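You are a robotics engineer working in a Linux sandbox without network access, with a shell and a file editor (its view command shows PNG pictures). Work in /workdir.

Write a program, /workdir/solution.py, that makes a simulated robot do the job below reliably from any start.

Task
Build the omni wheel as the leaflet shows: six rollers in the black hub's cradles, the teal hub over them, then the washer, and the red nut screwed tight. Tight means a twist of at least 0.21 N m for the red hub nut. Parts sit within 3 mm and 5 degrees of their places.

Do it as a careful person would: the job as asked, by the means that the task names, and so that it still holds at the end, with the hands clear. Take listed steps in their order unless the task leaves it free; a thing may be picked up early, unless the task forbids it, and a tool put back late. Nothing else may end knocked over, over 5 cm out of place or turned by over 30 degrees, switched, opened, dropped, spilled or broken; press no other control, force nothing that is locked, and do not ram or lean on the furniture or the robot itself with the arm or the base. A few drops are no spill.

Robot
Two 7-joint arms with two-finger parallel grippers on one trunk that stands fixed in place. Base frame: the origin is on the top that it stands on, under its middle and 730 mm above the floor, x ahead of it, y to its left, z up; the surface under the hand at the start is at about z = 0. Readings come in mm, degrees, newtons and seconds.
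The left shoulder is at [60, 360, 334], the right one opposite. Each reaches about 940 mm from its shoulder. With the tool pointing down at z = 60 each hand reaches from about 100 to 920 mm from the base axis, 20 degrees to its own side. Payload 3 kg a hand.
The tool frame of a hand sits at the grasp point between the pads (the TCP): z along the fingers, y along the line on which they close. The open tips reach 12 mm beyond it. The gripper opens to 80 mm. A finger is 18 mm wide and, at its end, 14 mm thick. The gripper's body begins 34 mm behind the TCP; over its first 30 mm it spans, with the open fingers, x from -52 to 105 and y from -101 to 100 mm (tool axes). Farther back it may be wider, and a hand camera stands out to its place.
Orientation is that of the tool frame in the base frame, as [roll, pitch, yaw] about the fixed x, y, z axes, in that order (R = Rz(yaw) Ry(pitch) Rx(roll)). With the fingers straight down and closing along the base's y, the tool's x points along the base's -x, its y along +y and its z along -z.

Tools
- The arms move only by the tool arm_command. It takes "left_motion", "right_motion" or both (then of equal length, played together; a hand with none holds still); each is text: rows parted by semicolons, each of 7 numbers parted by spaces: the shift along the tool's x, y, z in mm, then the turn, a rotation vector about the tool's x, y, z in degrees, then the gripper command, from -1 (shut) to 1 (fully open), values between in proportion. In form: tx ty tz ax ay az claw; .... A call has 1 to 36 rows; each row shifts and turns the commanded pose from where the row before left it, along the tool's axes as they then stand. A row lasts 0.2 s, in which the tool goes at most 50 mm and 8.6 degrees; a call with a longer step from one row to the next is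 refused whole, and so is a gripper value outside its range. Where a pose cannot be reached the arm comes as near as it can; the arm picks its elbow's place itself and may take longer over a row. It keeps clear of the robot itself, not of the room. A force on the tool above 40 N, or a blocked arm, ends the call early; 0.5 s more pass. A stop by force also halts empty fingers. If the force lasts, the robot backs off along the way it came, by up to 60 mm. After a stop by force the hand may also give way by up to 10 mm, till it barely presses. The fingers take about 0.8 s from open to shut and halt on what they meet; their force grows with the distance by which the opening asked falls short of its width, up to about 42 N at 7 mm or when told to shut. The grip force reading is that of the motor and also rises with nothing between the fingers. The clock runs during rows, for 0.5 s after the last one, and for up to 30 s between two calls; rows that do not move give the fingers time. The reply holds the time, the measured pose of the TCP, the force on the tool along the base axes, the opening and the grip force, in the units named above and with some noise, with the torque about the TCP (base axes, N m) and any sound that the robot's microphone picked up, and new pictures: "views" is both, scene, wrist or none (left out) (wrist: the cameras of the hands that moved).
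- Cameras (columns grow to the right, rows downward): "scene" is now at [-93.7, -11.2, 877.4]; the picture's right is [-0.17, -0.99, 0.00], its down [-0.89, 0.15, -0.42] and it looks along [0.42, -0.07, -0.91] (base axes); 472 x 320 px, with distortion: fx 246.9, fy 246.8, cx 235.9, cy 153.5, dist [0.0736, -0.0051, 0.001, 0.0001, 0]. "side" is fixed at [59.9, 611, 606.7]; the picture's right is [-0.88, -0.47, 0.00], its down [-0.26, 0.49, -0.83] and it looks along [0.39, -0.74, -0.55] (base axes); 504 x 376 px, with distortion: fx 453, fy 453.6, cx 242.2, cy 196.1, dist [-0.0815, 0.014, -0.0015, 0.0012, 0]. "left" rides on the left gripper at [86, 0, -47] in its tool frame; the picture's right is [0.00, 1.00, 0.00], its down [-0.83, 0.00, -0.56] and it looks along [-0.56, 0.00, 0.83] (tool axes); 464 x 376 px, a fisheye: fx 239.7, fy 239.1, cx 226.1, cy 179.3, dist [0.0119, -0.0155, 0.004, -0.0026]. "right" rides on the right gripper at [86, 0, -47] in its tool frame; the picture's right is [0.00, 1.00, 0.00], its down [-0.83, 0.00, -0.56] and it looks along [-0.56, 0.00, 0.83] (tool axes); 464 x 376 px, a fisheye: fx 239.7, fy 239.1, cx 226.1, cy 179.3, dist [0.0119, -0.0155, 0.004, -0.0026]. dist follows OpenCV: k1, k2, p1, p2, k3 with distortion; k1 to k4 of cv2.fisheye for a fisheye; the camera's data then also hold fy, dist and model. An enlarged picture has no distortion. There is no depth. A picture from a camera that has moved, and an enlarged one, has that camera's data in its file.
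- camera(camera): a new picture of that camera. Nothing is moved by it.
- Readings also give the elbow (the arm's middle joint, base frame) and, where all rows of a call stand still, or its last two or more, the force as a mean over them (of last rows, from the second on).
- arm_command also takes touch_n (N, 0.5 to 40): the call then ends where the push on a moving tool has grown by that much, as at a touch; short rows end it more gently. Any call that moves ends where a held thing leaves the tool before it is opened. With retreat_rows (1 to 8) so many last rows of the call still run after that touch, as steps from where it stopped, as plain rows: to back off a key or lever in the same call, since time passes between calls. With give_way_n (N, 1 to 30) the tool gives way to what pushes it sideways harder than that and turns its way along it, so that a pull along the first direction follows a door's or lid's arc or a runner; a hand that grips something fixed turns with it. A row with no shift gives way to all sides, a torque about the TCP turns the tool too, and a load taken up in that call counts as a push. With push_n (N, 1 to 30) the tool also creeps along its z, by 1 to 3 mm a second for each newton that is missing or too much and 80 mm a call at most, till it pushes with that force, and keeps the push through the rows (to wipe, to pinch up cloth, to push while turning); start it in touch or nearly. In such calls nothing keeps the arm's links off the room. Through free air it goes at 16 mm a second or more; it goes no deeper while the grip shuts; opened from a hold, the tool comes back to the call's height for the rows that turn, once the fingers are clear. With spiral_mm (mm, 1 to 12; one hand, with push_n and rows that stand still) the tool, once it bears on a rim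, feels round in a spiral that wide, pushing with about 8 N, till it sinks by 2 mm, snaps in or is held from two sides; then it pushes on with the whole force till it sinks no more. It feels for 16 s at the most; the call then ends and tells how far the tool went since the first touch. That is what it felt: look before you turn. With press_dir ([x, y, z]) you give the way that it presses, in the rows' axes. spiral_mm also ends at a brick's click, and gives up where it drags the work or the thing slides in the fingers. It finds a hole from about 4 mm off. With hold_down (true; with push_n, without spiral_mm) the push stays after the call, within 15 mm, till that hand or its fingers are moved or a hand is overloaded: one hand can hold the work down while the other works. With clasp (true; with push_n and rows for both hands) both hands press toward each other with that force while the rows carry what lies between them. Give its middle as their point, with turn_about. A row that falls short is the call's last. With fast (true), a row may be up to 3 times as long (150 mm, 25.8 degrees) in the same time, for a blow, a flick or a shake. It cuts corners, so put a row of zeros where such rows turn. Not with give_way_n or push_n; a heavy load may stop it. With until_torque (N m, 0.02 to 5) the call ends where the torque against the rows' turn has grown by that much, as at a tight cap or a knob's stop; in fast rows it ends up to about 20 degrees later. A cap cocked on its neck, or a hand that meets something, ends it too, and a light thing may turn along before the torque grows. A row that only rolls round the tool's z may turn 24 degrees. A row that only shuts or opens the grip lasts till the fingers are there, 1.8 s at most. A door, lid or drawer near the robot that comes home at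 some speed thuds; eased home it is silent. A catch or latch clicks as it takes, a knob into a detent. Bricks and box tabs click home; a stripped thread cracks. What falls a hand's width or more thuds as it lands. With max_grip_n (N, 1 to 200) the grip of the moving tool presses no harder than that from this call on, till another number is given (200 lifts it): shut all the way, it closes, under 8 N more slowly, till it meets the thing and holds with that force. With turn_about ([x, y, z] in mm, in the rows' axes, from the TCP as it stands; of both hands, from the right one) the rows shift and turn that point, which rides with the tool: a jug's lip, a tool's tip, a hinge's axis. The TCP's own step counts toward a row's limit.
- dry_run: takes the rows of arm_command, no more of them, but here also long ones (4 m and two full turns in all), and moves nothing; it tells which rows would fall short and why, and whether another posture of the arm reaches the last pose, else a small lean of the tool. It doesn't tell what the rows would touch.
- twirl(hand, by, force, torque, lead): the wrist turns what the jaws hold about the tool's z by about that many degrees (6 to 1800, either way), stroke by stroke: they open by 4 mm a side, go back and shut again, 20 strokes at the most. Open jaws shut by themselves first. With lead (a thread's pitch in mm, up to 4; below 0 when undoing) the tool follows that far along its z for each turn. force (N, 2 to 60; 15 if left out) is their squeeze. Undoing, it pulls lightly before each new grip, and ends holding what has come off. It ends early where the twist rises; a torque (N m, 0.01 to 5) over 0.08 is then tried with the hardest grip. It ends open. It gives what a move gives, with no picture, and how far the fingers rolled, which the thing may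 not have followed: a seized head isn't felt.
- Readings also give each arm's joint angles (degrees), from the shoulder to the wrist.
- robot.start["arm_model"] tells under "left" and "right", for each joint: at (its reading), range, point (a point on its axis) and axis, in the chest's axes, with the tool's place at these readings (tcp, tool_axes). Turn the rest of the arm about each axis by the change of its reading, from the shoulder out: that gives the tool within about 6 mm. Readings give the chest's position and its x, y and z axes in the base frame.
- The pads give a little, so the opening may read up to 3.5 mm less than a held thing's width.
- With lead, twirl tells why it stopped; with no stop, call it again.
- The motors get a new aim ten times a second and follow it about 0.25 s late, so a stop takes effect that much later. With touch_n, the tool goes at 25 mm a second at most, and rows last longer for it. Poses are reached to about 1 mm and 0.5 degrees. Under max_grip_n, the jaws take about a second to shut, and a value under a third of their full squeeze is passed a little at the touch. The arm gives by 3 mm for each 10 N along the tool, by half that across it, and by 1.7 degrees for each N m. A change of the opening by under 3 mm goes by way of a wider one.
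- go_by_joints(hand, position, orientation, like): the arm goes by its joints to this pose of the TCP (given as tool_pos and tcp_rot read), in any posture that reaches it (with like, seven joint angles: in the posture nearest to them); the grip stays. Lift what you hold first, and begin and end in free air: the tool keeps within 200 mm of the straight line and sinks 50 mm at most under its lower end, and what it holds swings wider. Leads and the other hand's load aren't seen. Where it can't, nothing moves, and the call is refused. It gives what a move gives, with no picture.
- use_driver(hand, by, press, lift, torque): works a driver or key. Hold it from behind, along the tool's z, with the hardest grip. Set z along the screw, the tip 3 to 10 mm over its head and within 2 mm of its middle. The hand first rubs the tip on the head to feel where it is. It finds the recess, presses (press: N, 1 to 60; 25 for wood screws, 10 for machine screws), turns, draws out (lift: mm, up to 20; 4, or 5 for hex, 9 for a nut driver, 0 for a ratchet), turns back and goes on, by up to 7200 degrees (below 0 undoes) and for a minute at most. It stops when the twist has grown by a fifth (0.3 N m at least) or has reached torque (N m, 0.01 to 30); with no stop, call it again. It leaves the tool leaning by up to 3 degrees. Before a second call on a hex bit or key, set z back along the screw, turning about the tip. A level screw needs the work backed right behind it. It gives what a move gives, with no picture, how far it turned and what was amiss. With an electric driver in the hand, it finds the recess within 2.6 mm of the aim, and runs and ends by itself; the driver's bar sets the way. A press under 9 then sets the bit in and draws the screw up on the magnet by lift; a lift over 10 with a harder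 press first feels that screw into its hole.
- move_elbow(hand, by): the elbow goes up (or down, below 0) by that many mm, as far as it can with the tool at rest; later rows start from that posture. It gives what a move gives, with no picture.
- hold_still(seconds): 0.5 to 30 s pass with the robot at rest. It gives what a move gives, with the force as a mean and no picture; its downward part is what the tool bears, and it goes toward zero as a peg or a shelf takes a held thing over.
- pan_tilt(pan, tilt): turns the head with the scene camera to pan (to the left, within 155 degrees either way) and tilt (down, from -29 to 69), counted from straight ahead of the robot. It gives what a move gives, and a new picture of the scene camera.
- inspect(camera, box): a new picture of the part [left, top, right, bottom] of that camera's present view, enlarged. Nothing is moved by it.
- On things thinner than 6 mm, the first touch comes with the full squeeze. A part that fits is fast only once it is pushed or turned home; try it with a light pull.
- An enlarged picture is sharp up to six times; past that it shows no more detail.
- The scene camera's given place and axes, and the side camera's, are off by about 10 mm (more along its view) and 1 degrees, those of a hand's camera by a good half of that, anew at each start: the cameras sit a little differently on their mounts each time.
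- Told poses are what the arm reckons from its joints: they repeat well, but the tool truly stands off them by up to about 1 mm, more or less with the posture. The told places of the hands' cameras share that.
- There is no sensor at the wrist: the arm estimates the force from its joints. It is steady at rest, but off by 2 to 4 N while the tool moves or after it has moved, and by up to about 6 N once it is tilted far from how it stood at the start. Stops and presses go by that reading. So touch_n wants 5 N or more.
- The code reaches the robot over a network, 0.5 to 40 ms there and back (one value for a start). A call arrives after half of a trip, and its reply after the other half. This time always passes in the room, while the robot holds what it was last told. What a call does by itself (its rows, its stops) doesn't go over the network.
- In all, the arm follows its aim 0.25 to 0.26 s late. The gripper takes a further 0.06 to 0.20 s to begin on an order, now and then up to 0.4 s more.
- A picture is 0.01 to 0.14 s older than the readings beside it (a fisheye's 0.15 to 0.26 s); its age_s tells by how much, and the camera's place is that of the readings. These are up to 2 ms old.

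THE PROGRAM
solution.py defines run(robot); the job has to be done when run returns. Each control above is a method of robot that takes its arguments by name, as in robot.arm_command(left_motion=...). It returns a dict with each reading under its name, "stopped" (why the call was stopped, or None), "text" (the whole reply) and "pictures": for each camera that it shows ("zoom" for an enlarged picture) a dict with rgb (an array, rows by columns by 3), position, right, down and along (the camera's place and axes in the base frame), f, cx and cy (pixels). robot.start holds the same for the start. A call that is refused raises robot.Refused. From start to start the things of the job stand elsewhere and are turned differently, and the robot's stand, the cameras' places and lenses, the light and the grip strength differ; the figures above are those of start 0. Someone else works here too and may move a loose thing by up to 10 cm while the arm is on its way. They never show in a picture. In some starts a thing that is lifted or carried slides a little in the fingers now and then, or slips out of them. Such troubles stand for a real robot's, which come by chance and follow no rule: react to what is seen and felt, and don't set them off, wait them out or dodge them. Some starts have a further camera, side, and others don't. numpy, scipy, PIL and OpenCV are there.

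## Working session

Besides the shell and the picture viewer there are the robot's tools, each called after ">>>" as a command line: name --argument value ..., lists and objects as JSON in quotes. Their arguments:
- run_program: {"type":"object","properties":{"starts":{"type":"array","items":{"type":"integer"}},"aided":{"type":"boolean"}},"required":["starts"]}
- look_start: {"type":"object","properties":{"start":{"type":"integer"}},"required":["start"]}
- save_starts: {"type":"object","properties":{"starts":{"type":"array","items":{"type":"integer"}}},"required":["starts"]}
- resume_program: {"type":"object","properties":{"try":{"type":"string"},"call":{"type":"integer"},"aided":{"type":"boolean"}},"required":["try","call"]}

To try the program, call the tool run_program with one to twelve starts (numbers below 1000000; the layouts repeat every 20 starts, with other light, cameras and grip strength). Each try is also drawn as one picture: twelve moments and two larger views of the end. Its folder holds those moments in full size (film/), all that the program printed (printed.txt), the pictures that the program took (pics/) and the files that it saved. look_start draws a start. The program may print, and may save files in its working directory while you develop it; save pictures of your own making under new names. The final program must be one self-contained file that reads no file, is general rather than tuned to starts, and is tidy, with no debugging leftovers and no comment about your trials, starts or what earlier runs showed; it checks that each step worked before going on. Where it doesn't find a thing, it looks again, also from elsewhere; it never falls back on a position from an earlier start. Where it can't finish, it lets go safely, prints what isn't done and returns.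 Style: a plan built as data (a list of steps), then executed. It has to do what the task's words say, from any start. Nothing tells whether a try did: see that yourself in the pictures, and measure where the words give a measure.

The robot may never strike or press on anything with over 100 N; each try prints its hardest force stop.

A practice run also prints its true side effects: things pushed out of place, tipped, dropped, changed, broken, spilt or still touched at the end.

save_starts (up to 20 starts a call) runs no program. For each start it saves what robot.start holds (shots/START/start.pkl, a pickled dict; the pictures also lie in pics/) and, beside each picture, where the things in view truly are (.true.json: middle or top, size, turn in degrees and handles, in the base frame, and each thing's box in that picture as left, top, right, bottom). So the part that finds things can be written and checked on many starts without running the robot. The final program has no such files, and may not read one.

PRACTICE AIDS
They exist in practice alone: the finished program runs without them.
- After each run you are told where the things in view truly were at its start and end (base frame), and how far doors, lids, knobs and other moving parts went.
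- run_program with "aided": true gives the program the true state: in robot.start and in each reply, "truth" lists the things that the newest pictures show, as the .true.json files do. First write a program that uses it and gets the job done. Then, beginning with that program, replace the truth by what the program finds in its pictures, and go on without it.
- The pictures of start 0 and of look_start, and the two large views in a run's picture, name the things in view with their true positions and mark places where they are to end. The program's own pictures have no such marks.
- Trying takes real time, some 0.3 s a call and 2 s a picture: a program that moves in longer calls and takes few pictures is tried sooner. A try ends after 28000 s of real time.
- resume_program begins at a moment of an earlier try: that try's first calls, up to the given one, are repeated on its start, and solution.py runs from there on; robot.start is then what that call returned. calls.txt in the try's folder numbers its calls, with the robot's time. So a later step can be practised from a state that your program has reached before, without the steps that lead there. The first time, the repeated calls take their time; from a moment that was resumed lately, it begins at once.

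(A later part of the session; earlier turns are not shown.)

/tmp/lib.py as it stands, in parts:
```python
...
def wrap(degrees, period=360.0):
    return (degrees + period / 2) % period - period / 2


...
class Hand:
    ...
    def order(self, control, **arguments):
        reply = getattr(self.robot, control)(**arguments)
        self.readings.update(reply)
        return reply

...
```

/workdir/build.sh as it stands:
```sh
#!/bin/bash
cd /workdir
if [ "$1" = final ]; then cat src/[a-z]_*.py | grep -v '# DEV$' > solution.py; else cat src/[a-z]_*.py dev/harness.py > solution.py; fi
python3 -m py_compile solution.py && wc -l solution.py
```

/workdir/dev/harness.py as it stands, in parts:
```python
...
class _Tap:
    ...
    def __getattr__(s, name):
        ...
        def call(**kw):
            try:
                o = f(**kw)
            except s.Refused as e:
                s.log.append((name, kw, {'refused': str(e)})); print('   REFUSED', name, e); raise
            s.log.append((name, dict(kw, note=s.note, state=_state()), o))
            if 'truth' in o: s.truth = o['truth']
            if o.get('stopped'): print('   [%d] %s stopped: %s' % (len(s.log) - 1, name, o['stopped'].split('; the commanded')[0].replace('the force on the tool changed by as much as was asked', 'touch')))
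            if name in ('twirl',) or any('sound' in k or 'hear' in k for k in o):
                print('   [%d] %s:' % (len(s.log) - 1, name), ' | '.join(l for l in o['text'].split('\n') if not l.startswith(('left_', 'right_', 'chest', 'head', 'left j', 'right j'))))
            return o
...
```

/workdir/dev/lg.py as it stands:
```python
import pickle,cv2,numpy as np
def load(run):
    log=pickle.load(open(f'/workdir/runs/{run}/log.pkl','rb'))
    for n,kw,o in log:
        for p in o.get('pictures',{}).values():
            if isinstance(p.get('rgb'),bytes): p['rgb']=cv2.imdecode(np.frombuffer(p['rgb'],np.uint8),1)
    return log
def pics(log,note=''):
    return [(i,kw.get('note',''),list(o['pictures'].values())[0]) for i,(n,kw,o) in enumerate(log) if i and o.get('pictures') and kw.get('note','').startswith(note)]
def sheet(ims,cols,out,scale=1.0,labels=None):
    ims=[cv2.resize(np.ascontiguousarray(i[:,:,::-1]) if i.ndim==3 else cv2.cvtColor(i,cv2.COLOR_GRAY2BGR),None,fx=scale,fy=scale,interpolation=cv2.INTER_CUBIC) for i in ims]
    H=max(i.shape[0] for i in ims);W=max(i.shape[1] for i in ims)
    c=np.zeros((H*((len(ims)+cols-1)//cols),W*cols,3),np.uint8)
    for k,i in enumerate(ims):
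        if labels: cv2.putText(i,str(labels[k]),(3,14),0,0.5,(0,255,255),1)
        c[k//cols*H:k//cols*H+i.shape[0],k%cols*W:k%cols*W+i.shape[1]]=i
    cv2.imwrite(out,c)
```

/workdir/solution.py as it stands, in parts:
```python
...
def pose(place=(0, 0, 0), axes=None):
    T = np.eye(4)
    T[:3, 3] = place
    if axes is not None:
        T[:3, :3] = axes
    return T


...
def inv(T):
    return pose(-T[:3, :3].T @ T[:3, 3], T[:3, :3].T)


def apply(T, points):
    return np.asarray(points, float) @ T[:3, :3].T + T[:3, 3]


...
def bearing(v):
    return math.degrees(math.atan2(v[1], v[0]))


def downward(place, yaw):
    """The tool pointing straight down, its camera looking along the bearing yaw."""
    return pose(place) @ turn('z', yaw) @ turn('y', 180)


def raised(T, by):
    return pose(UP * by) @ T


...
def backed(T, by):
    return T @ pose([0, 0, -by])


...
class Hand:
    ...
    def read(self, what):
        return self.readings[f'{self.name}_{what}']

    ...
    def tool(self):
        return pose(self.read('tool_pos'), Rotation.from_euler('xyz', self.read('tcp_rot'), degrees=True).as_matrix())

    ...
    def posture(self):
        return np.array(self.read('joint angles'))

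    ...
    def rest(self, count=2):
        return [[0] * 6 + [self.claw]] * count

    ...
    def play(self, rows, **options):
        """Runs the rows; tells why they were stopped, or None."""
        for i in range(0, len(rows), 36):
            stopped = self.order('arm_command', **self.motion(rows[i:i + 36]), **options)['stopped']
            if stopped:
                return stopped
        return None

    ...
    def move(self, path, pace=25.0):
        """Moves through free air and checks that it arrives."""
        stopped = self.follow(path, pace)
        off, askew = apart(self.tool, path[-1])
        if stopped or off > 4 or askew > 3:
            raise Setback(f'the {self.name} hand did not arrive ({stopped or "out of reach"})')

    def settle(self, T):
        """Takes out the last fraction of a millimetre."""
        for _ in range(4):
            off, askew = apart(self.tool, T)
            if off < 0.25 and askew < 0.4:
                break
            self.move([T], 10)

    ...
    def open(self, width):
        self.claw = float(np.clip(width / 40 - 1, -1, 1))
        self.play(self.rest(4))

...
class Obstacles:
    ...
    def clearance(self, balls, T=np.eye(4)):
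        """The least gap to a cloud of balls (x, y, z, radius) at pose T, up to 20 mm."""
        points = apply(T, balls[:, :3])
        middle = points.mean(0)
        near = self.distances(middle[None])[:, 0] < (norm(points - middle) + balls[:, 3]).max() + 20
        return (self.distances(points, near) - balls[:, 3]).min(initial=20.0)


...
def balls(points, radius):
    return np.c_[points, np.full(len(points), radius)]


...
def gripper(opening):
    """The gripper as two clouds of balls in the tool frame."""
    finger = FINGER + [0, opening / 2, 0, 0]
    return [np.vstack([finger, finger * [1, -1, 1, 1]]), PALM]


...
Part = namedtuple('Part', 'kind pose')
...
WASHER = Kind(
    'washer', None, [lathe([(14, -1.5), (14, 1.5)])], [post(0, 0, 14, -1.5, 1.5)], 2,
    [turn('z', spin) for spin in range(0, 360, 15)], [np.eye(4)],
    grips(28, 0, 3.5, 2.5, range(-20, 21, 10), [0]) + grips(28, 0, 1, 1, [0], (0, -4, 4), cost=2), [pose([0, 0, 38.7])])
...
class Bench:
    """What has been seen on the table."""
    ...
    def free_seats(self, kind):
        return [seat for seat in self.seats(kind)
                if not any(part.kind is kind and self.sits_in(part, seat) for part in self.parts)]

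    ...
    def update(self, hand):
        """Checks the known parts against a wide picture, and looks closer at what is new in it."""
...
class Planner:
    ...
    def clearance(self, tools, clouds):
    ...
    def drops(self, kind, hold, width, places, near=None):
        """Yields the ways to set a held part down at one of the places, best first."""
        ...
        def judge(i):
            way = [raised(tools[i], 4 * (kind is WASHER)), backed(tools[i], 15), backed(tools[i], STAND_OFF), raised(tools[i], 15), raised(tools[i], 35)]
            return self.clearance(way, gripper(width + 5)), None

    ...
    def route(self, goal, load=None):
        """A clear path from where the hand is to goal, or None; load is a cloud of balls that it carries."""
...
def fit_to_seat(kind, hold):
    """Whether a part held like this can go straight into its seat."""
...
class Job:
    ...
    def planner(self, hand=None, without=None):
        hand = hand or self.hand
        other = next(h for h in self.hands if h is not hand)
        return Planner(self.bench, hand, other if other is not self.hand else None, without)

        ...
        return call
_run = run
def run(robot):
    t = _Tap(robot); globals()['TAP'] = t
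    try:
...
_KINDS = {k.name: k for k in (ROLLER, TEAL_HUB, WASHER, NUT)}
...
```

```bash
cd /workdir && cat > dev/off.py <<'E'
import sys, pickle, numpy as np, types
sys.path.insert(0,'/workdir/dev'); import lg
def world(run, at=-1, file='/workdir/solution.py'):
    S = types.ModuleType('S'); exec(compile(open(file).read(), file, 'exec'), S.__dict__)
    log = lg.load(run)
    at = at % len(log)
    class R:
        start = log[0][2]; Refused = RuntimeError; note = ''
        def dry_run(s, **k): return {'text': ''}
    rd = dict(log[0][2])
    for n, kw, o in log[:at + 1]: rd.update({k: v for k, v in o.items() if k != 'pictures'})
    S.attach = lambda job: None
    job = S.Job(R())
    job.hands[0].readings.update(rd)
    st = log[at][1]['state']
    job.bench = b = S.Bench(st['hub']); b.leaflet = st['leaflet']; b.bulky = st['bulky']; b.parts = [S.Part(S._KINDS[n], T) for n, T in st['parts']]
    for h, (m, c, claw) in zip(job.hands, st['hands']):
        h.mount, h.calibrated, h.claw = m, c, claw
        if h.name == st['hand']: job.hand = h
    return S, job, log
E
cat > /tmp/t.py <<'E'
import sys; sys.path.insert(0,'/workdir/dev')
from off import *
S,job,log=world('028_start99')
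f=pickle.load(open('/workdir/runs/028_start99/fits.pkl','rb'))[-1]
hold=S.inv(f['tool'])@f['T']
print(hold, S.fit_to_seat(S.WASHER,hold))
p=job.planner()
print(job.bench.free_seats(S.WASHER))
ds=list(p.drops(S.WASHER,hold,28,job.bench.free_seats(S.WASHER),job.hand.tool)); print(len(ds))
T=job.bench.free_seats(S.WASHER)[0]@S.inv(hold)
for W in [S.raised(T,4),S.backed(T,15),S.raised(T,15)]: print(p.clearance([W],S.gripper(33)))
load=S.balls(S.apply(hold,S.WASHER.balls[:,:3]),1.0)
for d in ds[:3]: print(p.route(S.raised(d.tool,30),load) is not None)
E
python3 /tmp/t.py; tail -3 runs/028_start99/calls.txt
```

```text
[[-0.87  0.5  -0.01 -0.02]
 [ 0.5   0.86  0.07 -0.4 ]
 [ 0.04  0.05 -1.    7.29]
 [ 0.    0.    0.    1.  ]] True
[array([[  1.  ,  -0.  ,   0.  , 326.54],
       [  0.  ,   1.  ,   0.  ,  79.56],
       [  0.  ,   0.  ,   1.  ,  38.7 ],
       [  0.  ,   0.  ,   0.  ,   1.  ]])]
0
-0.2514222874895644
10.72727064909078
10.708145831130281
85 115.2 s arm_command
86 117.0 s arm_command
87 117.0 s inspect
```

```bash
cd /workdir && sed -i 's/raised(tools\[i\], 4 \* (kind is WASHER))/raised(tools[i], 8 * (kind is WASHER))/' solution.py
```

```text
(no output)
```

>>> resume_program --try "027_start99" --call 69 --aided true

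```text
start 99: the program ran to its end; ended at 221 s after 61 calls; force stops 1, the hardest at 40 N; side effects: omni nut is still touched; picture: runs/029_start99/film.png
truly, at the start (base frame, mm): orange roller middle [459.0, 30.0, 10.0], turned 108.0 degrees; orange roller middle [203.0, 221.0, 10.0], turned -51.0 degrees; orange roller middle [240.0, 305.0, 18.0], turned -139.0 degrees; orange roller middle [200.0, -34.0, 10.0], turned 25.0 degrees; orange roller middle [469.0, 320.0, 10.0], turned -156.0 degrees; orange roller middle [404.0, 239.0, 18.0], turned -158.0 degrees; teal upper hub middle [238.0, -136.0, 16.0], turned 161.0 degrees; steel hub washer middle [368.0, -165.0, 19.0], turned -90.0 degrees; red hub nut middle [411.0, -62.0, 15.0], turned -116.0 degrees; orange club t-shirt middle [586.0, -350.0, 39.0], its own corners (two of the hem, then the upper outer ends) [[667.0, -355.0, 6.0], [591.0, -373.0, 5.0], [570.0, -252.0, 5.0], [647.0, -423.0, 7.0]], the middle of its top edge [494.0, -297.0, 6.0], 17% lying open; leaflet middle [587.0, 64.0, 133.0], turned -89.0 degrees; gray shirt tote middle [595.0, -340.0, 43.0], turned 90.0 degrees
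truly, at the end (base frame, mm): orange roller middle [459.0, 30.0, 10.0], turned 108.0 degrees; orange roller middle [203.0, 221.0, 10.0], turned -51.0 degrees; orange roller middle [241.0, 306.0, 18.0], turned -139.0 degrees; orange roller middle [200.0, -34.0, 10.0], turned 25.0 degrees; orange roller middle [469.0, 320.0, 10.0], turned -156.0 degrees; orange roller middle [403.0, 239.0, 18.0], turned -157.0 degrees; teal upper hub middle [328.0, 80.0, 30.0], turned 150.0 degrees; steel hub washer middle [328.0, 80.0, 39.0], turned -88.0 degrees; red hub nut middle [328.0, 80.0, 51.0], turned -114.0 degrees; black lower hub middle [328.0, 80.0, 31.0], turned -90.0 degrees; omni wheel kit board middle [320.0, 80.0, 12.0], turned -90.0 degrees; leaflet middle [587.0, 64.0, 133.0], turned -89.0 degrees
er [327.5  79.6  38.5] yaw 0.2 tilt 0.3 share 0.99 | err [-1.5 -0.4 -0.5] true yaw -88.0 tilt 0 z [37.0, 40.0]
   misfit (np.float64(1.099402355476982), 0.3346125689094514) [ 1.09 -0.08 38.55] 1.0888308394223023
[31] survey t=137 cpu=2: 9 parts, 2 seated
plan left nut [409.51 -62.12  15.44] cost 0.8 lean [7.83] grip 0.0 38
   [35] close nut [409.8 -62.3  15. ] yaw 41.5 tilt 2.3 share 0.79 | err [-1.2 -0.3 -0. ] true yaw -116.0 tilt 0 z [8.0, 21.0]
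   gripped 27.4 17.2 posture [ 32.9  33.8  14.9 125.8 -17.8  21.  -31.8]
   [44] held nut [409.3 -60.   54.6] yaw 42.6 tilt 0.7 share 0.98 | err [-1.7 -0.   0.6] true yaw -116.0 tilt 0 z [48.0, 61.0] in hand [ 0.59 -0.41  8.71] axis [ -3.   -0.2 -57.2]
   ring [ 0.16 -0.05 -0.12]
   [48] held nut [326.6  79.2  76.1] yaw 44.7 tilt 0.2 share 0.97 | err [-1.4  0.2  1.1] true yaw -106.0 tilt 1 z [69.0, 82.0] in hand [ 0.8  -0.49  9.  ] axis [ -2.9  -0.1 -57.2]
   [54] arm_command stopped: stopped in row 11 (left hand): touch
   lowered [0.18 0.29 7.69] [-0.1, 0.4, -0.7] lean [2.94] [ 22.   11.6  20.3 158.6 -11.    8.5 -37.6]
   [56] twirl stopped: the force on the tool passed its limit at 40 N (the readings are from after the stop)
   [56] twirl: clock: 217.9 | stops so far: 1, the hardest at 40 N | stopped: the force on the tool passed its limit at 40 N (the readings are from after the stop); the commanded pose is now the measured one | fingers rolled: 730.0 | strokes: 5
[-0.42  2.89 14.69] 20.0 [0.26, 0.09, -0.25] [0.4, -0.9, 0.7]
   [57] seated nut [327.2  79.4  50.5] yaw 46.7 tilt 3.4 share 0.53 | err [-0.8 -0.6 -0.5] true yaw -111.0 tilt 0 z [45.0, 58.0]
   misfit (np.float64(3.845767748148935), 3.3571987299607344) [ 0.56 -0.25 50.5 ] 0.613499191181328
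   [58] twirl stopped: the jaws are shut, and hold nothing
   [58] twirl: clock: 220.5 | stops so far: 1, the hardest at 40 N | fingers rolled: 0.0 | strokes: 0 | stopped: the jaws are shut, and hold nothing
[-0.62  2.99 14.69] 0.0 [0.25, 0.15, -0.14] [-0.5, -0.8, -0.4]
   [59] seated nut [327.1  79.1  50.3] yaw 41.4 tilt 4.7 share 0.86 | err [-0.9 -0.9 -0.7] true yaw -114.0 tilt 0 z [45.0, 58.0]
   misfit (np.float64(3.690447740524108), 4.680538892690719) [ 0.46 -0.51 50.33] 0.6883468216537041
Traceback (most recent call last):
  File "solution.py", line 1535, in run
    _run(t)
    ~~~~^^^
  File "solution.py", line 1503, in run
    job.fit_in(kind)
    ~~~~~~~~~~^^^^^^
  File "solution.py", line 1490, in fit_in
    raise RuntimeError('stop')
RuntimeError: stop
```

```bash
cd /workdir && python3 - <<'E'
import sys; sys.path.insert(0,'dev')
import lg
log=lg.load('029_start99')
ps=lg.pics(log)
ps=ps[-5:]
lg.sheet([p[2]['rgb'] for p in ps],3,'/tmp/a.png',0.6,[f'{p[0]} {p[1]}' for p in ps])
for n,kw,o in log[53:]:
    if 'left_tool_pos' in o: print(n,o['left_tool_pos'],o['left_tcp_rot'],o['left_joint angles'],o['left_opening'])
E
tail -9 runs/029_start99/calls.txt; head -12 runs/029_start99/printed.txt | tail -1;  grep -n "lowered" runs/029_start99/printed.txt
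```

```text
arm_command [326.9, 79.3, 80.4] [180.0, 3.2, 89.6] [18.7, 7.9, 25.2, 159.3, -5.2, 11.4, -41.7] 27.1
arm_command [327.3, 79.6, 63.3] [180.0, 3.2, 89.7] [22.0, 11.6, 20.3, 158.6, -11.0, 8.5, -37.6] 27.1
twirl [326.7, 82.2, 70.3] [179.0, 2.6, 79.5] [9.4, 11.1, 30.6, 158.7, -21.9, 10.4, -39.5] 20.0
twirl [326.5, 82.3, 70.3] [179.0, 2.6, 79.5] [9.3, 11.1, 30.7, 158.7, -21.8, 10.4, -39.6] 0.0
122 163.4 s arm_command
123 164.6 s arm_command
124 165.8 s arm_command
125 168.5 s arm_command
126 168.5 s inspect
127 217.9 s twirl
128 218.0 s inspect
129 220.5 s twirl
130 220.5 s inspect
   gripped 26.9 15.3 posture [ 48.1  39.3  11.3 111.9 -14.6  30.3  39.4]
17:   lowered [ 0.28 -0.15  3.27] [1.5, 0.4, 1.0] lean [3.42] [ 38.8  13.8   4.3 155.9 -23.3  11.4  36.3]
28:   lowered [0.18 0.29 7.69] [-0.1, 0.4, -0.7] lean [2.94] [ 22.   11.6  20.3 158.6 -11.    8.5 -37.6]
```

View /tmp/a.png

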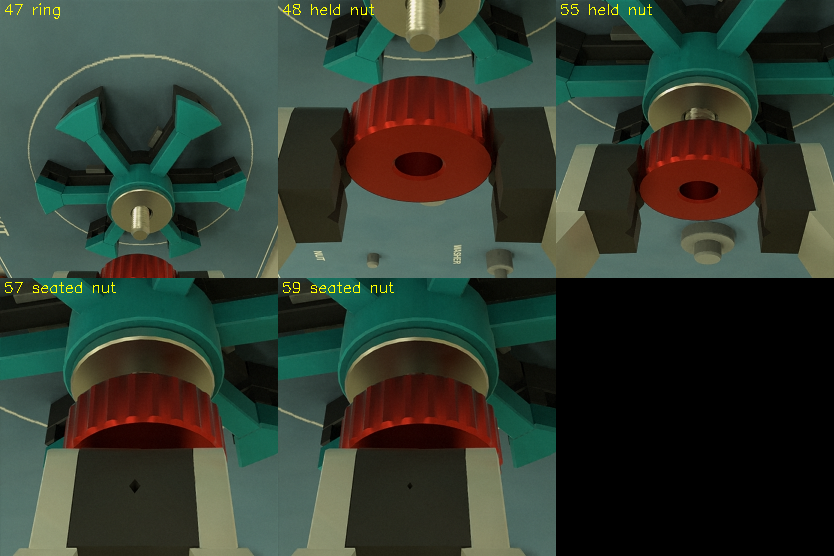

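```bash
cd /workdir && cat > dev/mk.py <<'E'
import sys, subprocess
subprocess.run(['./build.sh'])
s = open('solution.py').read()
body = open(sys.argv[1]).read()
s = s.replace("_run = run\n", body + "\n_run = run\n")
open('solution.py', 'w').write(s)
E
cat > dev/x1.py <<'E'
def tell(tag, h):
    T = {t['name']: t for t in (TAP.truth or [])}
    n, b = T.get('red hub nut', {}), T.get('black lower hub', {})
    print(tag, np.array(h.read('tool_pos')), round(bearing(h.tool[:3, 0]), 1), 'j', h.posture[4:], 'op', h.opening, 'F', h.read('ft_force'), 'T', h.read('wrist_torque')[2], 'nut', n.get('yaw'), n.get('centre'), 'hub', b.get('yaw'), b.get('centre'), b.get('tilt'))
def run(robot):
    job = Job(robot); h = job.hand; hub = job.bench.hub
    h.open(37); tell('open', h)
    z = 54.3 + 9
    T = pose([*hub[:2, 3], z], downward([0, 0, 0], bearing(-h.tool[:3, 0]))[:3, :3])
    h.move([T], 3); h.settle(T); tell('upright', h)
    def roll(by, lead, rate=24, **k):
        n = math.ceil(abs(by) / rate)
        return h.play([[0, 0, lead * by / 360 / n, 0, 0, by / n, h.claw]] * n + h.rest(), **k)
    roll(-(100 - h.posture[6]), 0); tell('wound', h)
    for k in range(9):
        h.claw = -1; h.play(h.rest(4), max_grip_n=200); tell('shut', h)
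        a = bearing(h.tool[:3, 0])
        try: st = roll(300, 1.25, until_torque=0.2)
        except robot.Refused: st = roll(300, 1.25, until_torque=0.2, fast=True)
        tell('stroke', h)
        h.open(37)
        if st: break
        roll(-300, 0); tell('back', h)
E
echo 029_start99 > dev/resume.txt; python3 dev/mk.py dev/x1.py
```

```text
1590 solution.py
```

>>> resume_program --try "029_start99" --call 125 --aided true

```text
start 99: the program ran to its end; ended at 253 s after 37 calls; force stops 0; side effects: none; picture: runs/030_start99/film.png
truly, at the start (base frame, mm): orange roller middle [459.0, 30.0, 10.0], turned 108.0 degrees; orange roller middle [203.0, 221.0, 10.0], turned -51.0 degrees; orange roller middle [240.0, 305.0, 18.0], turned -139.0 degrees; orange roller middle [200.0, -34.0, 10.0], turned 25.0 degrees; orange roller middle [469.0, 320.0, 10.0], turned -156.0 degrees; orange roller middle [404.0, 239.0, 18.0], turned -158.0 degrees; teal upper hub middle [238.0, -136.0, 16.0], turned 161.0 degrees; steel hub washer middle [368.0, -165.0, 19.0], turned -90.0 degrees; red hub nut middle [411.0, -62.0, 15.0], turned -116.0 degrees; orange club t-shirt middle [586.0, -350.0, 39.0], its own corners (two of the hem, then the upper outer ends) [[667.0, -355.0, 6.0], [591.0, -373.0, 5.0], [570.0, -252.0, 5.0], [647.0, -423.0, 7.0]], the middle of its top edge [494.0, -297.0, 6.0], 17% lying open; leaflet middle [587.0, 64.0, 133.0], turned -89.0 degrees; gray shirt tote middle [595.0, -340.0, 43.0], turned 90.0 degrees
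truly, at the end (base frame, mm): orange roller middle [459.0, 30.0, 10.0], turned 108.0 degrees; orange roller middle [203.0, 221.0, 10.0], turned -51.0 degrees; orange roller middle [241.0, 306.0, 18.0], turned -139.0 degrees; orange roller middle [200.0, -34.0, 10.0], turned 25.0 degrees; orange roller middle [469.0, 320.0, 10.0], turned -156.0 degrees; orange roller middle [403.0, 238.0, 18.0], turned -158.0 degrees; teal upper hub middle [328.0, 80.0, 29.0], turned 151.0 degrees; steel hub washer middle [328.0, 80.0, 38.0], turned -88.0 degrees; red hub nut middle [328.0, 80.0, 46.0], turned -136.0 degrees; black lower hub middle [328.0, 80.0, 31.0], turned -89.0 degrees; omni wheel kit board middle [320.0, 80.0, 12.0], turned -90.0 degrees; leaflet middle [587.0, 64.0, 133.0], turned -89.0 degrees
[327.1  79.9  59.9] -77.0 j [ -49.    19.2 -175.3] op 26.7 F [-0.1, -0.2, -0.8] T 0.09 nut 66.0 [328.0, 80.0, 51.0] hub -90.0 [328.0, 80.0, 31.0] 0
back [326.9  79.9  59.6] -136.8 j [ 4.8 11.2 86. ] op 36.6 F [1.5, -0.8, -1.0] T 0.11 nut 66.0 [328.0, 80.0, 51.0] hub -90.0 [328.0, 80.0, 31.0] 0
shut [326.9  79.9  59.5] -136.9 j [ 4.8 11.2 86. ] op 26.9 F [1.2, -1.2, -1.2] T 0.13 nut 66.0 [328.0, 80.0, 51.0] hub -90.0 [328.0, 80.0, 31.0] 0
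stroke [326.9  79.9  58.8] -77.0 j [ -50.1   19.2 -174.5] op 26.9 F [1.9, 0.0, 1.7] T -0.04 nut 126.0 [328.0, 80.0, 50.0] hub -90.0 [328.0, 80.0, 31.0] 0
back [327.   79.4  58.7] -136.8 j [ 4.7 11.3 86.4] op 36.8 F [0.9, -1.7, 0.2] T -0.11 nut 126.0 [328.0, 80.0, 50.0] hub -90.0 [328.0, 80.0, 31.0] 0
shut [327.   79.4  58.6] -136.8 j [ 4.7 11.3 86.3] op 26.7 F [0.5, -0.8, -0.3] T -0.17 nut 127.0 [328.0, 80.0, 50.0] hub -90.0 [328.0, 80.0, 31.0] 0
stroke [327.1  79.3  57.7] -77.5 j [ -50.1   19.  -175. ] op 26.7 F [1.3, 1.6, 4.8] T 0.0 nut -174.0 [327.0, 80.0, 49.0] hub -90.0 [328.0, 80.0, 31.0] 0
back [326.7  80.2  57.1] -136.8 j [ 6.8 11.1 84.6] op 36.6 F [1.0, -1.7, -1.5] T -0.14 nut -174.0 [327.0, 80.0, 49.0] hub -90.0 [327.0, 80.0, 31.0] 0
shut [326.7  80.1  57.1] -136.7 j [ 6.8 11.1 84.6] op 26.7 F [1.2, -2.6, -0.9] T -0.14 nut -174.0 [327.0, 80.0, 49.0] hub -90.0 [327.0, 80.0, 31.0] 0
stroke [326.9  80.2  56. ] -77.0 j [ -51.4   19.2 -173.7] op 26.7 F [0.8, -1.8, -1.3] T -0.17 nut -115.0 [327.0, 80.0, 48.0] hub -90.0 [327.0, 80.0, 31.0] 0
back [326.8  80.   56. ] -137.0 j [ 5.4 11.2 85.7] op 36.6 F [1.2, -1.2, -1.4] T -0.06 nut -115.0 [327.0, 80.0, 48.0] hub -90.0 [327.0, 80.0, 31.0] 0
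shut [326.8  80.1  56. ] -137.0 j [ 5.4 11.1 85.7] op 26.9 F [1.8, -1.0, -1.6] T -0.05 nut -115.0 [328.0, 80.0, 48.0] hub -90.0 [328.0, 80.0, 31.0] 0
stroke [327.   79.7  55.4] -77.4 j [ -52.6   19.4 -173.3] op 26.9 F [1.5, 1.2, 4.1] T -0.06 nut -55.0 [328.0, 80.0, 47.0] hub -90.0 [328.0, 80.0, 31.0] 0
back [326.9  79.9  54.2] -137.0 j [ 9.  10.5 82.8] op 36.8 F [0.1, -1.5, 0.9] T -0.16 nut -55.0 [328.0, 80.0, 47.0] hub -90.0 [328.0, 80.0, 31.0] 0
shut [326.8  80.   54.2] -137.1 j [ 9.  10.5 82.8] op 26.7 F [-0.2, -0.8, 0.9] T -0.18 nut -55.0 [328.0, 80.0, 47.0] hub -90.0 [328.0, 80.0, 31.0] 0
   [34] arm_command stopped: stopped in row 5 (left hand): the torque grew by the amount asked
stroke [327.3  80.   54.1] 142.9 j [-9.  10.5 15.8] op 26.7 F [3.1, -2.5, -0.5] T -0.49 nut -136.0 [328.0, 80.0, 46.0] hub -89.0 [328.0, 80.0, 31.0] 0
```

```bash
cd /workdir && cat $(ls -d runs/* | tail -1)/printed.txt | cut -c1-220
```

```text
restored 029_start99 54 168.4 168.5
open [327.1  80.   62.7] 89.7 j [-11.2   8.4 -37.5] op 37.5 F [-0.1, 0.6, -0.1] T 0.01 nut -113.0 [328.0, 80.0, 54.0] hub -90.0 [328.0, 80.0, 31.0] 0
upright [326.4  79.7  63.3] 89.7 j [-14.8  12.4 -33.2] op 37.5 F [-0.7, 0.4, -0.8] T -0.08 nut -113.0 [328.0, 80.0, 54.0] hub -90.0 [328.0, 80.0, 31.0] 0
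wound [326.9  80.1  63.7] -136.9 j [ 5.4 12.3 85.5] op 37.5 F [1.4, -1.5, 0.4] T -0.29 nut -113.0 [328.0, 80.0, 54.0] hub -90.0 [328.0, 80.0, 31.0] 0
shut [326.9  80.1  63.7] -136.9 j [ 5.4 12.3 85.5] op 26.9 F [1.6, -0.4, 0.8] T -0.33 nut -113.0 [328.0, 80.0, 54.0] hub -90.0 [328.0, 80.0, 31.0] 0
stroke [326.8  80.1  62.8] -77.2 j [ -45.2   18.1 -178.3] op 26.9 F [0.0, 0.8, 4.0] T 0.07 nut -53.0 [328.0, 80.0, 53.0] hub -90.0 [328.0, 80.0, 31.0] 0
back [326.8  79.9  62.6] -136.8 j [ 5.3 11.7 85.8] op 36.8 F [0.0, -0.2, -1.5] T -0.24 nut -53.0 [328.0, 80.0, 53.0] hub -90.0 [328.0, 80.0, 31.0] 0
shut [326.8  79.9  62.5] -136.8 j [ 5.3 11.7 85.8] op 26.7 F [0.0, 0.1, -1.2] T -0.2 nut -53.0 [328.0, 80.0, 53.0] hub -90.0 [328.0, 80.0, 31.0] 0
stroke [327.   79.7  61.4] -77.1 j [ -47.5   18.7 -176.5] op 26.7 F [0.8, 1.3, 2.9] T 0.05 nut 7.0 [328.0, 80.0, 52.0] hub -90.0 [328.0, 80.0, 31.0] 0
back [326.7  79.6  60.8] -137.0 j [ 4.4 11.6 86.4] op 36.6 F [0.8, 0.1, 0.5] T -0.24 nut 6.0 [328.0, 80.0, 52.0] hub -90.0 [328.0, 80.0, 31.0] 0
shut [326.7  79.6  60.7] -137.0 j [ 4.4 11.5 86.4] op 26.7 F [0.8, 0.4, 0.4] T -0.22 nut 6.0 [328.0, 80.0, 52.0] hub -90.0 [328.0, 80.0, 31.0] 0
stroke [327.1  79.9  59.9] -77.0 j [ -49.    19.2 -175.3] op 26.7 F [-0.1, -0.2, -0.8] T 0.09 nut 66.0 [328.0, 80.0, 51.0] hub -90.0 [328.0, 80.0, 31.0] 0
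back [326.9  79.9  59.6] -136.8 j [ 4.8 11.2 86. ] op 36.6 F [1.5, -0.8, -1.0] T 0.11 nut 66.0 [328.0, 80.0, 51.0] hub -90.0 [328.0, 80.0, 31.0] 0
shut [326.9  79.9  59.5] -136.9 j [ 4.8 11.2 86. ] op 26.9 F [1.2, -1.2, -1.2] T 0.13 nut 66.0 [328.0, 80.0, 51.0] hub -90.0 [328.0, 80.0, 31.0] 0
stroke [326.9  79.9  58.8] -77.0 j [ -50.1   19.2 -174.5] op 26.9 F [1.9, 0.0, 1.7] T -0.04 nut 126.0 [328.0, 80.0, 50.0] hub -90.0 [328.0, 80.0, 31.0] 0
back [327.   79.4  58.7] -136.8 j [ 4.7 11.3 86.4] op 36.8 F [0.9, -1.7, 0.2] T -0.11 nut 126.0 [328.0, 80.0, 50.0] hub -90.0 [328.0, 80.0, 31.0] 0
shut [327.   79.4  58.6] -136.8 j [ 4.7 11.3 86.3] op 26.7 F [0.5, -0.8, -0.3] T -0.17 nut 127.0 [328.0, 80.0, 50.0] hub -90.0 [328.0, 80.0, 31.0] 0
stroke [327.1  79.3  57.7] -77.5 j [ -50.1   19.  -175. ] op 26.7 F [1.3, 1.6, 4.8] T 0.0 nut -174.0 [327.0, 80.0, 49.0] hub -90.0 [328.0, 80.0, 31.0] 0
back [326.7  80.2  57.1] -136.8 j [ 6.8 11.1 84.6] op 36.6 F [1.0, -1.7, -1.5] T -0.14 nut -174.0 [327.0, 80.0, 49.0] hub -90.0 [327.0, 80.0, 31.0] 0
shut [326.7  80.1  57.1] -136.7 j [ 6.8 11.1 84.6] op 26.7 F [1.2, -2.6, -0.9] T -0.14 nut -174.0 [327.0, 80.0, 49.0] hub -90.0 [327.0, 80.0, 31.0] 0
stroke [326.9  80.2  56. ] -77.0 j [ -51.4   19.2 -173.7] op 26.7 F [0.8, -1.8, -1.3] T -0.17 nut -115.0 [327.0, 80.0, 48.0] hub -90.0 [327.0, 80.0, 31.0] 0
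back [326.8  80.   56. ] -137.0 j [ 5.4 11.2 85.7] op 36.6 F [1.2, -1.2, -1.4] T -0.06 nut -115.0 [327.0, 80.0, 48.0] hub -90.0 [327.0, 80.0, 31.0] 0
shut [326.8  80.1  56. ] -137.0 j [ 5.4 11.1 85.7] op 26.9 F [1.8, -1.0, -1.6] T -0.05 nut -115.0 [328.0, 80.0, 48.0] hub -90.0 [328.0, 80.0, 31.0] 0
stroke [327.   79.7  55.4] -77.4 j [ -52.6   19.4 -173.3] op 26.9 F [1.5, 1.2, 4.1] T -0.06 nut -55.0 [328.0, 80.0, 47.0] hub -90.0 [328.0, 80.0, 31.0] 0
back [326.9  79.9  54.2] -137.0 j [ 9.  10.5 82.8] op 36.8 F [0.1, -1.5, 0.9] T -0.16 nut -55.0 [328.0, 80.0, 47.0] hub -90.0 [328.0, 80.0, 31.0] 0
shut [326.8  80.   54.2] -137.1 j [ 9.  10.5 82.8] op 26.7 F [-0.2, -0.8, 0.9] T -0.18 nut -55.0 [328.0, 80.0, 47.0] hub -90.0 [328.0, 80.0, 31.0] 0
   [34] arm_command stopped: stopped in row 5 (left hand): the torque grew by the amount asked
stroke [327.3  80.   54.1] 142.9 j [-9.  10.5 15.8] op 26.7 F [3.1, -2.5, -0.5] T -0.49 nut -136.0 [328.0, 80.0, 46.0] hub -89.0 [328.0, 80.0, 31.0] 0
```

```bash
cd /workdir && tail -6 runs/030_start99/calls.txt && cat > dev/x2.py <<'E'
def tell(tag, h, r=None):
    T = {t['name']: t for t in (TAP.truth or [])}
    n, b = T.get('red hub nut', {}), T.get('black lower hub', {})
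    print(tag, round(bearing(h.tool[:3, 0]), 1), 'op', h.opening, 'nut', n.get('yaw'), n.get('centre')[2], 'hub', b.get('yaw'), r)
def run(robot):
    job = Job(robot); h = job.hand; hub = job.bench.hub
    def roll(by, lead, rate=24, **k):
        n = math.ceil(abs(by) / rate)
        return h.play([[0, 0, lead * by / 360 / n, 0, 0, by / n, h.claw]] * n + h.rest(), **k)
    def tq():
        return [h.order('hold_still', seconds=1)['left_wrist_torque'][2] for _ in range(2)]
    def shut(): h.claw = -1; h.play(h.rest(4), max_grip_n=200)
    h.open(37); shut(); roll(46, 1.25, 8); tell('near', h)
    for k in range(16):
        roll(5, 0, 2.5); a = [h.read('wrist_torque')[2]] + tq()
        tell('step', h)
        h.open(37); b = tq()
        print('      held', a, 'free', b, 'diff', np.round(np.array(a) - np.mean(b), 3))
        shut()
    h.open(37)
E
echo 030_start99 > dev/resume.txt; python3 dev/mk.py dev/x2.py
```

```text
157 243.4 s arm_command
158 245.0 s arm_command
159 248.5 s arm_command
160 250.1 s arm_command
161 251.6 s arm_command
162 253.1 s arm_command
1590 solution.py
```

>>> resume_program --try "030_start99" --call 158 --aided true

```text
start 99: the program ran to its end; ended at 424 s after 118 calls; force stops 0; side effects: none; picture: runs/031_start99/film.png
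truly, at the start (base frame, mm): orange roller middle [459.0, 30.0, 10.0], turned 108.0 degrees; orange roller middle [203.0, 221.0, 10.0], turned -51.0 degrees; orange roller middle [240.0, 305.0, 18.0], turned -139.0 degrees; orange roller middle [200.0, -34.0, 10.0], turned 25.0 degrees; orange roller middle [469.0, 320.0, 10.0], turned -156.0 degrees; orange roller middle [404.0, 239.0, 18.0], turned -158.0 degrees; teal upper hub middle [238.0, -136.0, 16.0], turned 161.0 degrees; steel hub washer middle [368.0, -165.0, 19.0], turned -90.0 degrees; red hub nut middle [411.0, -62.0, 15.0], turned -116.0 degrees; orange club t-shirt middle [586.0, -350.0, 39.0], its own corners (two of the hem, then the upper outer ends) [[667.0, -355.0, 6.0], [591.0, -373.0, 5.0], [570.0, -252.0, 5.0], [647.0, -423.0, 7.0]], the middle of its top edge [494.0, -297.0, 6.0], 17% lying open; leaflet middle [587.0, 64.0, 133.0], turned -89.0 degrees; gray shirt tote middle [595.0, -340.0, 43.0], turned 90.0 degrees
truly, at the end (base frame, mm): orange roller middle [459.0, 30.0, 10.0], turned 108.0 degrees; orange roller middle [203.0, 221.0, 10.0], turned -51.0 degrees; orange roller middle [241.0, 306.0, 18.0], turned -139.0 degrees; orange roller middle [200.0, -34.0, 10.0], turned 25.0 degrees; orange roller middle [469.0, 320.0, 10.0], turned -156.0 degrees; orange roller middle [402.0, 238.0, 18.0], turned -158.0 degrees; teal upper hub middle [327.0, 80.0, 30.0], turned 150.0 degrees; steel hub washer middle [328.0, 80.0, 38.0], turned -89.0 degrees; red hub nut middle [327.0, 80.0, 46.0], turned -109.0 degrees; black lower hub middle [327.0, 80.0, 31.0], turned -90.0 degrees; omni wheel kit board middle [320.0, 80.0, 12.0], turned -90.0 degrees; leaflet middle [587.0,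 64.0, 133.0], turned -89.0 degrees
restored 030_start99 31 245.0 245.0
near -122.9 op 26.9 nut -101.0 46.0 hub -90.0 None
step -127.8 op 26.9 nut -106.0 47.0 hub -90.0 None
      held [0.1, 0.1, 0.1] free [0.02, -0.05] diff [0.12 0.12 0.12]
step -130.8 op 26.9 nut -109.0 47.0 hub -90.0 None
      held [-0.16, -0.15, -0.15] free [-0.08, -0.12] diff [-0.06 -0.05 -0.05]
step -130.8 op 26.9 nut -109.0 46.0 hub -90.0 None
      held [-0.19, -0.2, -0.2] free [-0.1, -0.09] diff [-0.1 -0.1 -0.1]
step -130.8 op 26.9 nut -109.0 46.0 hub -90.0 None
      held [-0.1, -0.09, -0.08] free [-0.08, -0.1] diff [-0.01  0.    0.01]
step -130.8 op 26.9 nut -109.0 46.0 hub -90.0 None
      held [-0.14, -0.15, -0.15] free [-0.15, -0.15] diff [0.01 0.   0.  ]
step -130.8 op 26.9 nut -109.0 46.0 hub -90.0 None
      held [-0.14, -0.15, -0.14] free [-0.19, -0.22] diff [0.07 0.06 0.07]
step -130.8 op 26.9 nut -109.0 46.0 hub -90.0 None
      held [-0.23, -0.23, -0.22] free [-0.23, -0.24] diff [0.01 0.01 0.01]
step -130.8 op 26.9 nut -109.0 46.0 hub -90.0 None
      held [-0.27, -0.26, -0.26] free [-0.27, -0.27] diff [0.   0.01 0.01]
step -130.8 op 26.9 nut -109.0 46.0 hub -90.0 None
      held [-0.27, -0.28, -0.29] free [-0.27, -0.28] diff [ 0.01 -0.01 -0.01]
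step -130.8 op 26.9 nut -109.0 46.0 hub -90.0 None
      held [-0.3, -0.27, -0.26] free [-0.24, -0.24] diff [-0.06 -0.03 -0.02]
step -130.8 op 26.9 nut -109.0 46.0 hub -90.0 None
      held [-0.23, -0.22, -0.2] free [-0.21, -0.19] diff [-0.03 -0.02  0.  ]
step -130.8 op 26.9 nut -109.0 46.0 hub -90.0 None
      held [-0.12, -0.12, -0.15] free [-0.16, -0.14] diff [0.03 0.03 0.  ]
step -130.8 op 26.9 nut -109.0 46.0 hub -90.0 None
      held [-0.12, -0.11, -0.11] free [-0.08, -0.06] diff [-0.05 -0.04 -0.04]
step -130.8 op 26.9 nut -109.0 46.0 hub -90.0 None
      held [-0.05, -0.04, -0.05] free [-0.06, -0.03] diff [-0.01  0.01 -0.01]
step -130.8 op 26.9 nut -109.0 46.0 hub -90.0 None
      held [-0.04, -0.03, 0.01] free [0.0, -0.01] diff [-0.04 -0.03  0.01]
step -130.8 op 26.9 nut -109.0 46.0 hub -90.0 None
      held [-0.01, 0.01, -0.01] free [0.0, -0.01] diff [-0.01  0.01 -0.01]
```

>>> resume_program --try "030_start99" --call 159 --aided true

```text
start 99: the program ran to its end; ended at 427 s after 118 calls; force stops 0; side effects: none; picture: runs/032_start99/film.png
truly, at the start (base frame, mm): orange roller middle [459.0, 30.0, 10.0], turned 108.0 degrees; orange roller middle [203.0, 221.0, 10.0], turned -51.0 degrees; orange roller middle [240.0, 305.0, 18.0], turned -139.0 degrees; orange roller middle [200.0, -34.0, 10.0], turned 25.0 degrees; orange roller middle [469.0, 320.0, 10.0], turned -156.0 degrees; orange roller middle [404.0, 239.0, 18.0], turned -158.0 degrees; teal upper hub middle [238.0, -136.0, 16.0], turned 161.0 degrees; steel hub washer middle [368.0, -165.0, 19.0], turned -90.0 degrees; red hub nut middle [411.0, -62.0, 15.0], turned -116.0 degrees; orange club t-shirt middle [586.0, -350.0, 39.0], its own corners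 (two of the hem, then the upper outer ends) [[667.0, -355.0, 6.0], [591.0, -373.0, 5.0], [570.0, -252.0, 5.0], [647.0, -423.0, 7.0]], the middle of its top edge [494.0, -297.0, 6.0], 17% lying open; leaflet middle [587.0, 64.0, 133.0], turned -89.0 degrees; gray shirt tote middle [595.0, -340.0, 43.0], turned 90.0 degrees
truly, at the end (base frame, mm): orange roller middle [459.0, 30.0, 10.0], turned 108.0 degrees; orange roller middle [203.0, 221.0, 10.0], turned -51.0 degrees; orange roller middle [242.0, 306.0, 18.0], turned -139.0 degrees; orange roller middle [200.0, -34.0, 10.0], turned 25.0 degrees; orange roller middle [469.0, 320.0, 10.0], turned -156.0 degrees; orange roller middle [402.0, 238.0, 18.0], turned -158.0 degrees; teal upper hub middle [328.0, 80.0, 29.0], turned 149.0 degrees; steel hub washer middle [328.0, 80.0, 38.0], turned -94.0 degrees; red hub nut middle [328.0, 80.0, 46.0], turned -177.0 degrees; black lower hub middle [328.0, 80.0, 31.0], turned -91.0 degrees; omni wheel kit board middle [320.0, 80.0, 12.0], turned -90.0 degrees; leaflet middle [587.0, 64.0, 133.0], turned -89.0 degrees
restored 030_start99 32 248.5 248.5
near 177.0 op 26.7 nut -101.0 46.0 hub -91.0 None
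step 172.1 op 26.7 nut -106.0 46.0 hub -91.0 None
      held [-0.06, -0.08, -0.07] free [-0.18, -0.22] diff [0.14 0.12 0.13]
step 167.1 op 26.7 nut -110.0 46.0 hub -91.0 None
      held [-0.15, -0.14, -0.1] free [-0.13, -0.15] diff [-0.01  0.    0.04]
step 162.1 op 26.7 nut -115.0 47.0 hub -91.0 None
      held [-0.1, -0.1, -0.1] free [-0.17, -0.16] diff [0.07 0.07 0.07]
step 157.2 op 26.7 nut -120.0 47.0 hub -91.0 None
      held [-0.02, -0.04, -0.02] free [-0.14, -0.16] diff [0.13 0.11 0.13]
step 152.1 op 26.7 nut -125.0 46.0 hub -91.0 None
      held [-0.08, -0.09, -0.09] free [-0.13, -0.12] diff [0.04 0.04 0.04]
step 147.3 op 26.7 nut -130.0 46.0 hub -91.0 None
      held [-0.19, -0.19, -0.21] free [-0.27, -0.29] diff [0.09 0.09 0.07]
step 142.1 op 26.7 nut -135.0 46.0 hub -91.0 None
      held [0.02, 0.03, 0.01] free [-0.09, -0.13] diff [0.13 0.14 0.12]
step 137.1 op 26.7 nut -140.0 46.0 hub -91.0 None
      held [0.05, 0.04, 0.0] free [0.01, -0.02] diff [0.06 0.04 0.01]
step 132.1 op 26.7 nut -145.0 46.0 hub -91.0 None
      held [-0.12, -0.15, -0.13] free [-0.16, -0.17] diff [0.04 0.01 0.04]
step 127.1 op 26.7 nut -149.0 46.0 hub -91.0 None
      held [0.13, 0.09, 0.1] free [0.05, 0.05] diff [0.08 0.04 0.05]
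step 122.3 op 26.7 nut -154.0 46.0 hub -91.0 None
      held [0.1, 0.09, 0.1] free [0.11, 0.1] diff [-0.01 -0.01 -0.01]
step 117.4 op 26.7 nut -159.0 46.0 hub -91.0 None
      held [-0.06, -0.08, -0.09] free [-0.13, -0.15] diff [0.08 0.06 0.05]
step 112.4 op 26.5 nut -163.0 46.0 hub -91.0 None
      held [0.04, -0.05, -0.03] free [-0.11, -0.08] diff [0.14 0.04 0.07]
step 107.1 op 26.5 nut -168.0 46.0 hub -91.0 None
      held [0.05, 0.03, 0.01] free [-0.05, -0.07] diff [0.11 0.09 0.07]
step 102.5 op 26.5 nut -172.0 46.0 hub -91.0 None
      held [0.2, 0.17, 0.17] free [-0.05, -0.05] diff [0.25 0.22 0.22]
step 97.4 op 26.5 nut -177.0 46.0 hub -91.0 None
      held [0.01, -0.05, -0.06] free [-0.12, -0.16] diff [0.15 0.09 0.08]
```

```bash
cd /workdir && cat > dev/x3.py <<'E'
def nut():
    T = {t['name']: t for t in (TAP.truth or [])}
    return T['red hub nut']['yaw'] - T['black lower hub']['yaw'] - 90
def run(robot):
    job = Job(robot); h = job.hand; hub = job.bench.hub
    def roll(by, lead, rate=24, **k):
        n = max(1, math.ceil(abs(by) / rate))
        return h.play([[0, 0, lead * by / 360 / n, 0, 0, by / n, h.claw]] * n + h.rest(), **k)
    def shut(f=200): h.claw = -1; h.play(h.rest(5), max_grip_n=f)
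    def past(): return round(wrap(-113 - nut()))
    def back():
        h.open(37); shut(); roll(-past() - 12, 0, 8); h.open(37)
        roll(wrap(bearing(h.tool[:3, 0]) + 150), 0)
    h.open(37); shut(); roll(46, 1.25, 8); print('near', past())
    for f in (8, 12, 16, 21, 26):
        back(); shut(f); g = h.read('grasp_force'); p0 = past()
        out = []
        for _ in range(4):
            roll(30, 0, 3); out.append(past())
        print('grip', f, g, 'from', p0, 'to', out, 'opening', h.opening)
    for t in (0.08, 0.12, 0.16, 0.2, 0.25, 0.3):
      for _ in range(2):
        back(); shut(); p0 = past()
        st = roll(100, 0, 3, until_torque=t)
        print('until', t, 'from', p0, 'to', past(), bool(st))
    h.open(37)
E
sed -i "s/            if o.get('stopped'): print/            if o.get('stopped') and 'torque grew' not in o['stopped']: print/" dev/harness.py; python3 dev/mk.py dev/x3.py
```

```text
1590 solution.py
```

>>> resume_program --try "030_start99" --call 159 --aided true

```text
start 99: the program ran to its end; ended at 517 s after 140 calls; force stops 0; side effects: none; picture: runs/033_start99/film.png
truly, at the start (base frame, mm): orange roller middle [459.0, 30.0, 10.0], turned 108.0 degrees; orange roller middle [203.0, 221.0, 10.0], turned -51.0 degrees; orange roller middle [240.0, 305.0, 18.0], turned -139.0 degrees; orange roller middle [200.0, -34.0, 10.0], turned 25.0 degrees; orange roller middle [469.0, 320.0, 10.0], turned -156.0 degrees; orange roller middle [404.0, 239.0, 18.0], turned -158.0 degrees; teal upper hub middle [238.0, -136.0, 16.0], turned 161.0 degrees; steel hub washer middle [368.0, -165.0, 19.0], turned -90.0 degrees; red hub nut middle [411.0, -62.0, 15.0], turned -116.0 degrees; orange club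 t-shirt middle [586.0, -350.0, 39.0], its own corners (two of the hem, then the upper outer ends) [[667.0, -355.0, 6.0], [591.0, -373.0, 5.0], [570.0, -252.0, 5.0], [647.0, -423.0, 7.0]], the middle of its top edge [494.0, -297.0, 6.0], 17% lying open; leaflet middle [587.0, 64.0, 133.0], turned -89.0 degrees; gray shirt tote middle [595.0, -340.0, 43.0], turned 90.0 degrees
truly, at the end (base frame, mm): orange roller middle [459.0, 30.0, 10.0], turned 108.0 degrees; orange roller middle [203.0, 221.0, 10.0], turned -51.0 degrees; orange roller middle [242.0, 307.0, 18.0], turned -139.0 degrees; orange roller middle [200.0, -34.0, 10.0], turned 25.0 degrees; orange roller middle [469.0, 320.0, 10.0], turned -156.0 degrees; orange roller middle [401.0, 238.0, 18.0], turned -158.0 degrees; teal upper hub middle [328.0, 80.0, 29.0], turned 150.0 degrees; steel hub washer middle [328.0, 80.0, 38.0], turned -89.0 degrees; red hub nut middle [328.0, 80.0, 46.0], turned -132.0 degrees; black lower hub middle [328.0, 80.0, 31.0], turned -90.0 degrees; omni wheel kit board middle [320.0, 80.0, 12.0], turned -90.0 degrees; leaflet middle [587.0, 64.0, 133.0], turned -89.0 degrees
restored 030_start99 32 248.5 248.5
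near -13
grip 8 10.7 from -12 to [8, 11, 11, 11] opening 27.1
grip 12 10.4 from -9 to [8, 8, 9, 9] opening 27.1
grip 16 13.2 from -10 to [9, 11, 12, 12] opening 26.9
grip 21 20.8 from -11 to [11, 17, 17, 18] opening 26.9
grip 26 22.7 from -10 to [11, 17, 19, 19] opening 26.9
until 0.08 from -11 to -9 True
until 0.08 from -12 to -5 True
until 0.12 from -12 to 8 True
until 0.12 from -11 to 5 True
until 0.16 from -12 to 17 True
until 0.16 from -12 to 13 True
until 0.2 from -11 to 18 True
until 0.2 from -12 to 10 True
until 0.25 from -11 to 16 True
until 0.25 from -11 to 14 True
until 0.3 from -12 to 14 True
until 0.3 from -11 to 19 True
```

```bash
cd /workdir && python3 - <<'E'
import sys,collections; sys.path.insert(0,'dev')
import lg
for r in ('032_start99','033_start99'):
    log=lg.load(r); print(collections.Counter(k for n,kw,o in log for k in o if not k.startswith(('left','right'))))
s=open('dev/x3.py').read()
s=s[:s.index("    for f in (8")]+'''    for t in (0.3, 0.35, 0.4, 0.45, 0.5, 0.6):
        back(); shut(); p0 = past()
        st = roll(100, 0, 3, until_torque=t)
        print('until', t, 'from', p0, 'to', past(), bool(st))
    for f in (30, 35, 200):
        back(); shut(f); g = h.read('grasp_force'); p0 = past()
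        out = []
        for _ in range(6):
            roll(30, 0, 3); out.append(past())
        print('grip', f, g, 'from', p0, 'to', out, 'opening', h.opening)
    out = []
    h.open(37); roll(-150, 0)
    for _ in range(16):
        h.open(37); shut(); roll(8, 0, 2.5); out.append(past())
    print(out)
    h.open(37)
'''
open('dev/x4.py','w').write(s)
E
python3 dev/mk.py dev/x4.py
```

```text
Counter({'stopped': 117, 'text': 117, 'clock': 117, 'chest position': 117, 'chest axes': 117, 'head pan, tilt': 117, 'truth': 117, 'pictures': 117, 'arm_model': 1})
Counter({'stopped': 139, 'text': 139, 'clock': 139, 'chest position': 139, 'chest axes': 139, 'head pan, tilt': 139, 'truth': 139, 'pictures': 139, 'stopped in row 12 (left hand)': 2, 'stopped in row 10 (left hand)': 2, 'stopped in row 13 (left hand)': 2, 'arm_model': 1, 'stopped in row 3 (left hand)': 1, 'stopped in row 4 (left hand)': 1, 'stopped in row 8 (left hand)': 1, 'stopped in row 7 (left hand)': 1, 'stopped in row 9 (left hand)': 1, 'stopped in row 11 (left hand)': 1})
1590 solution.py
```

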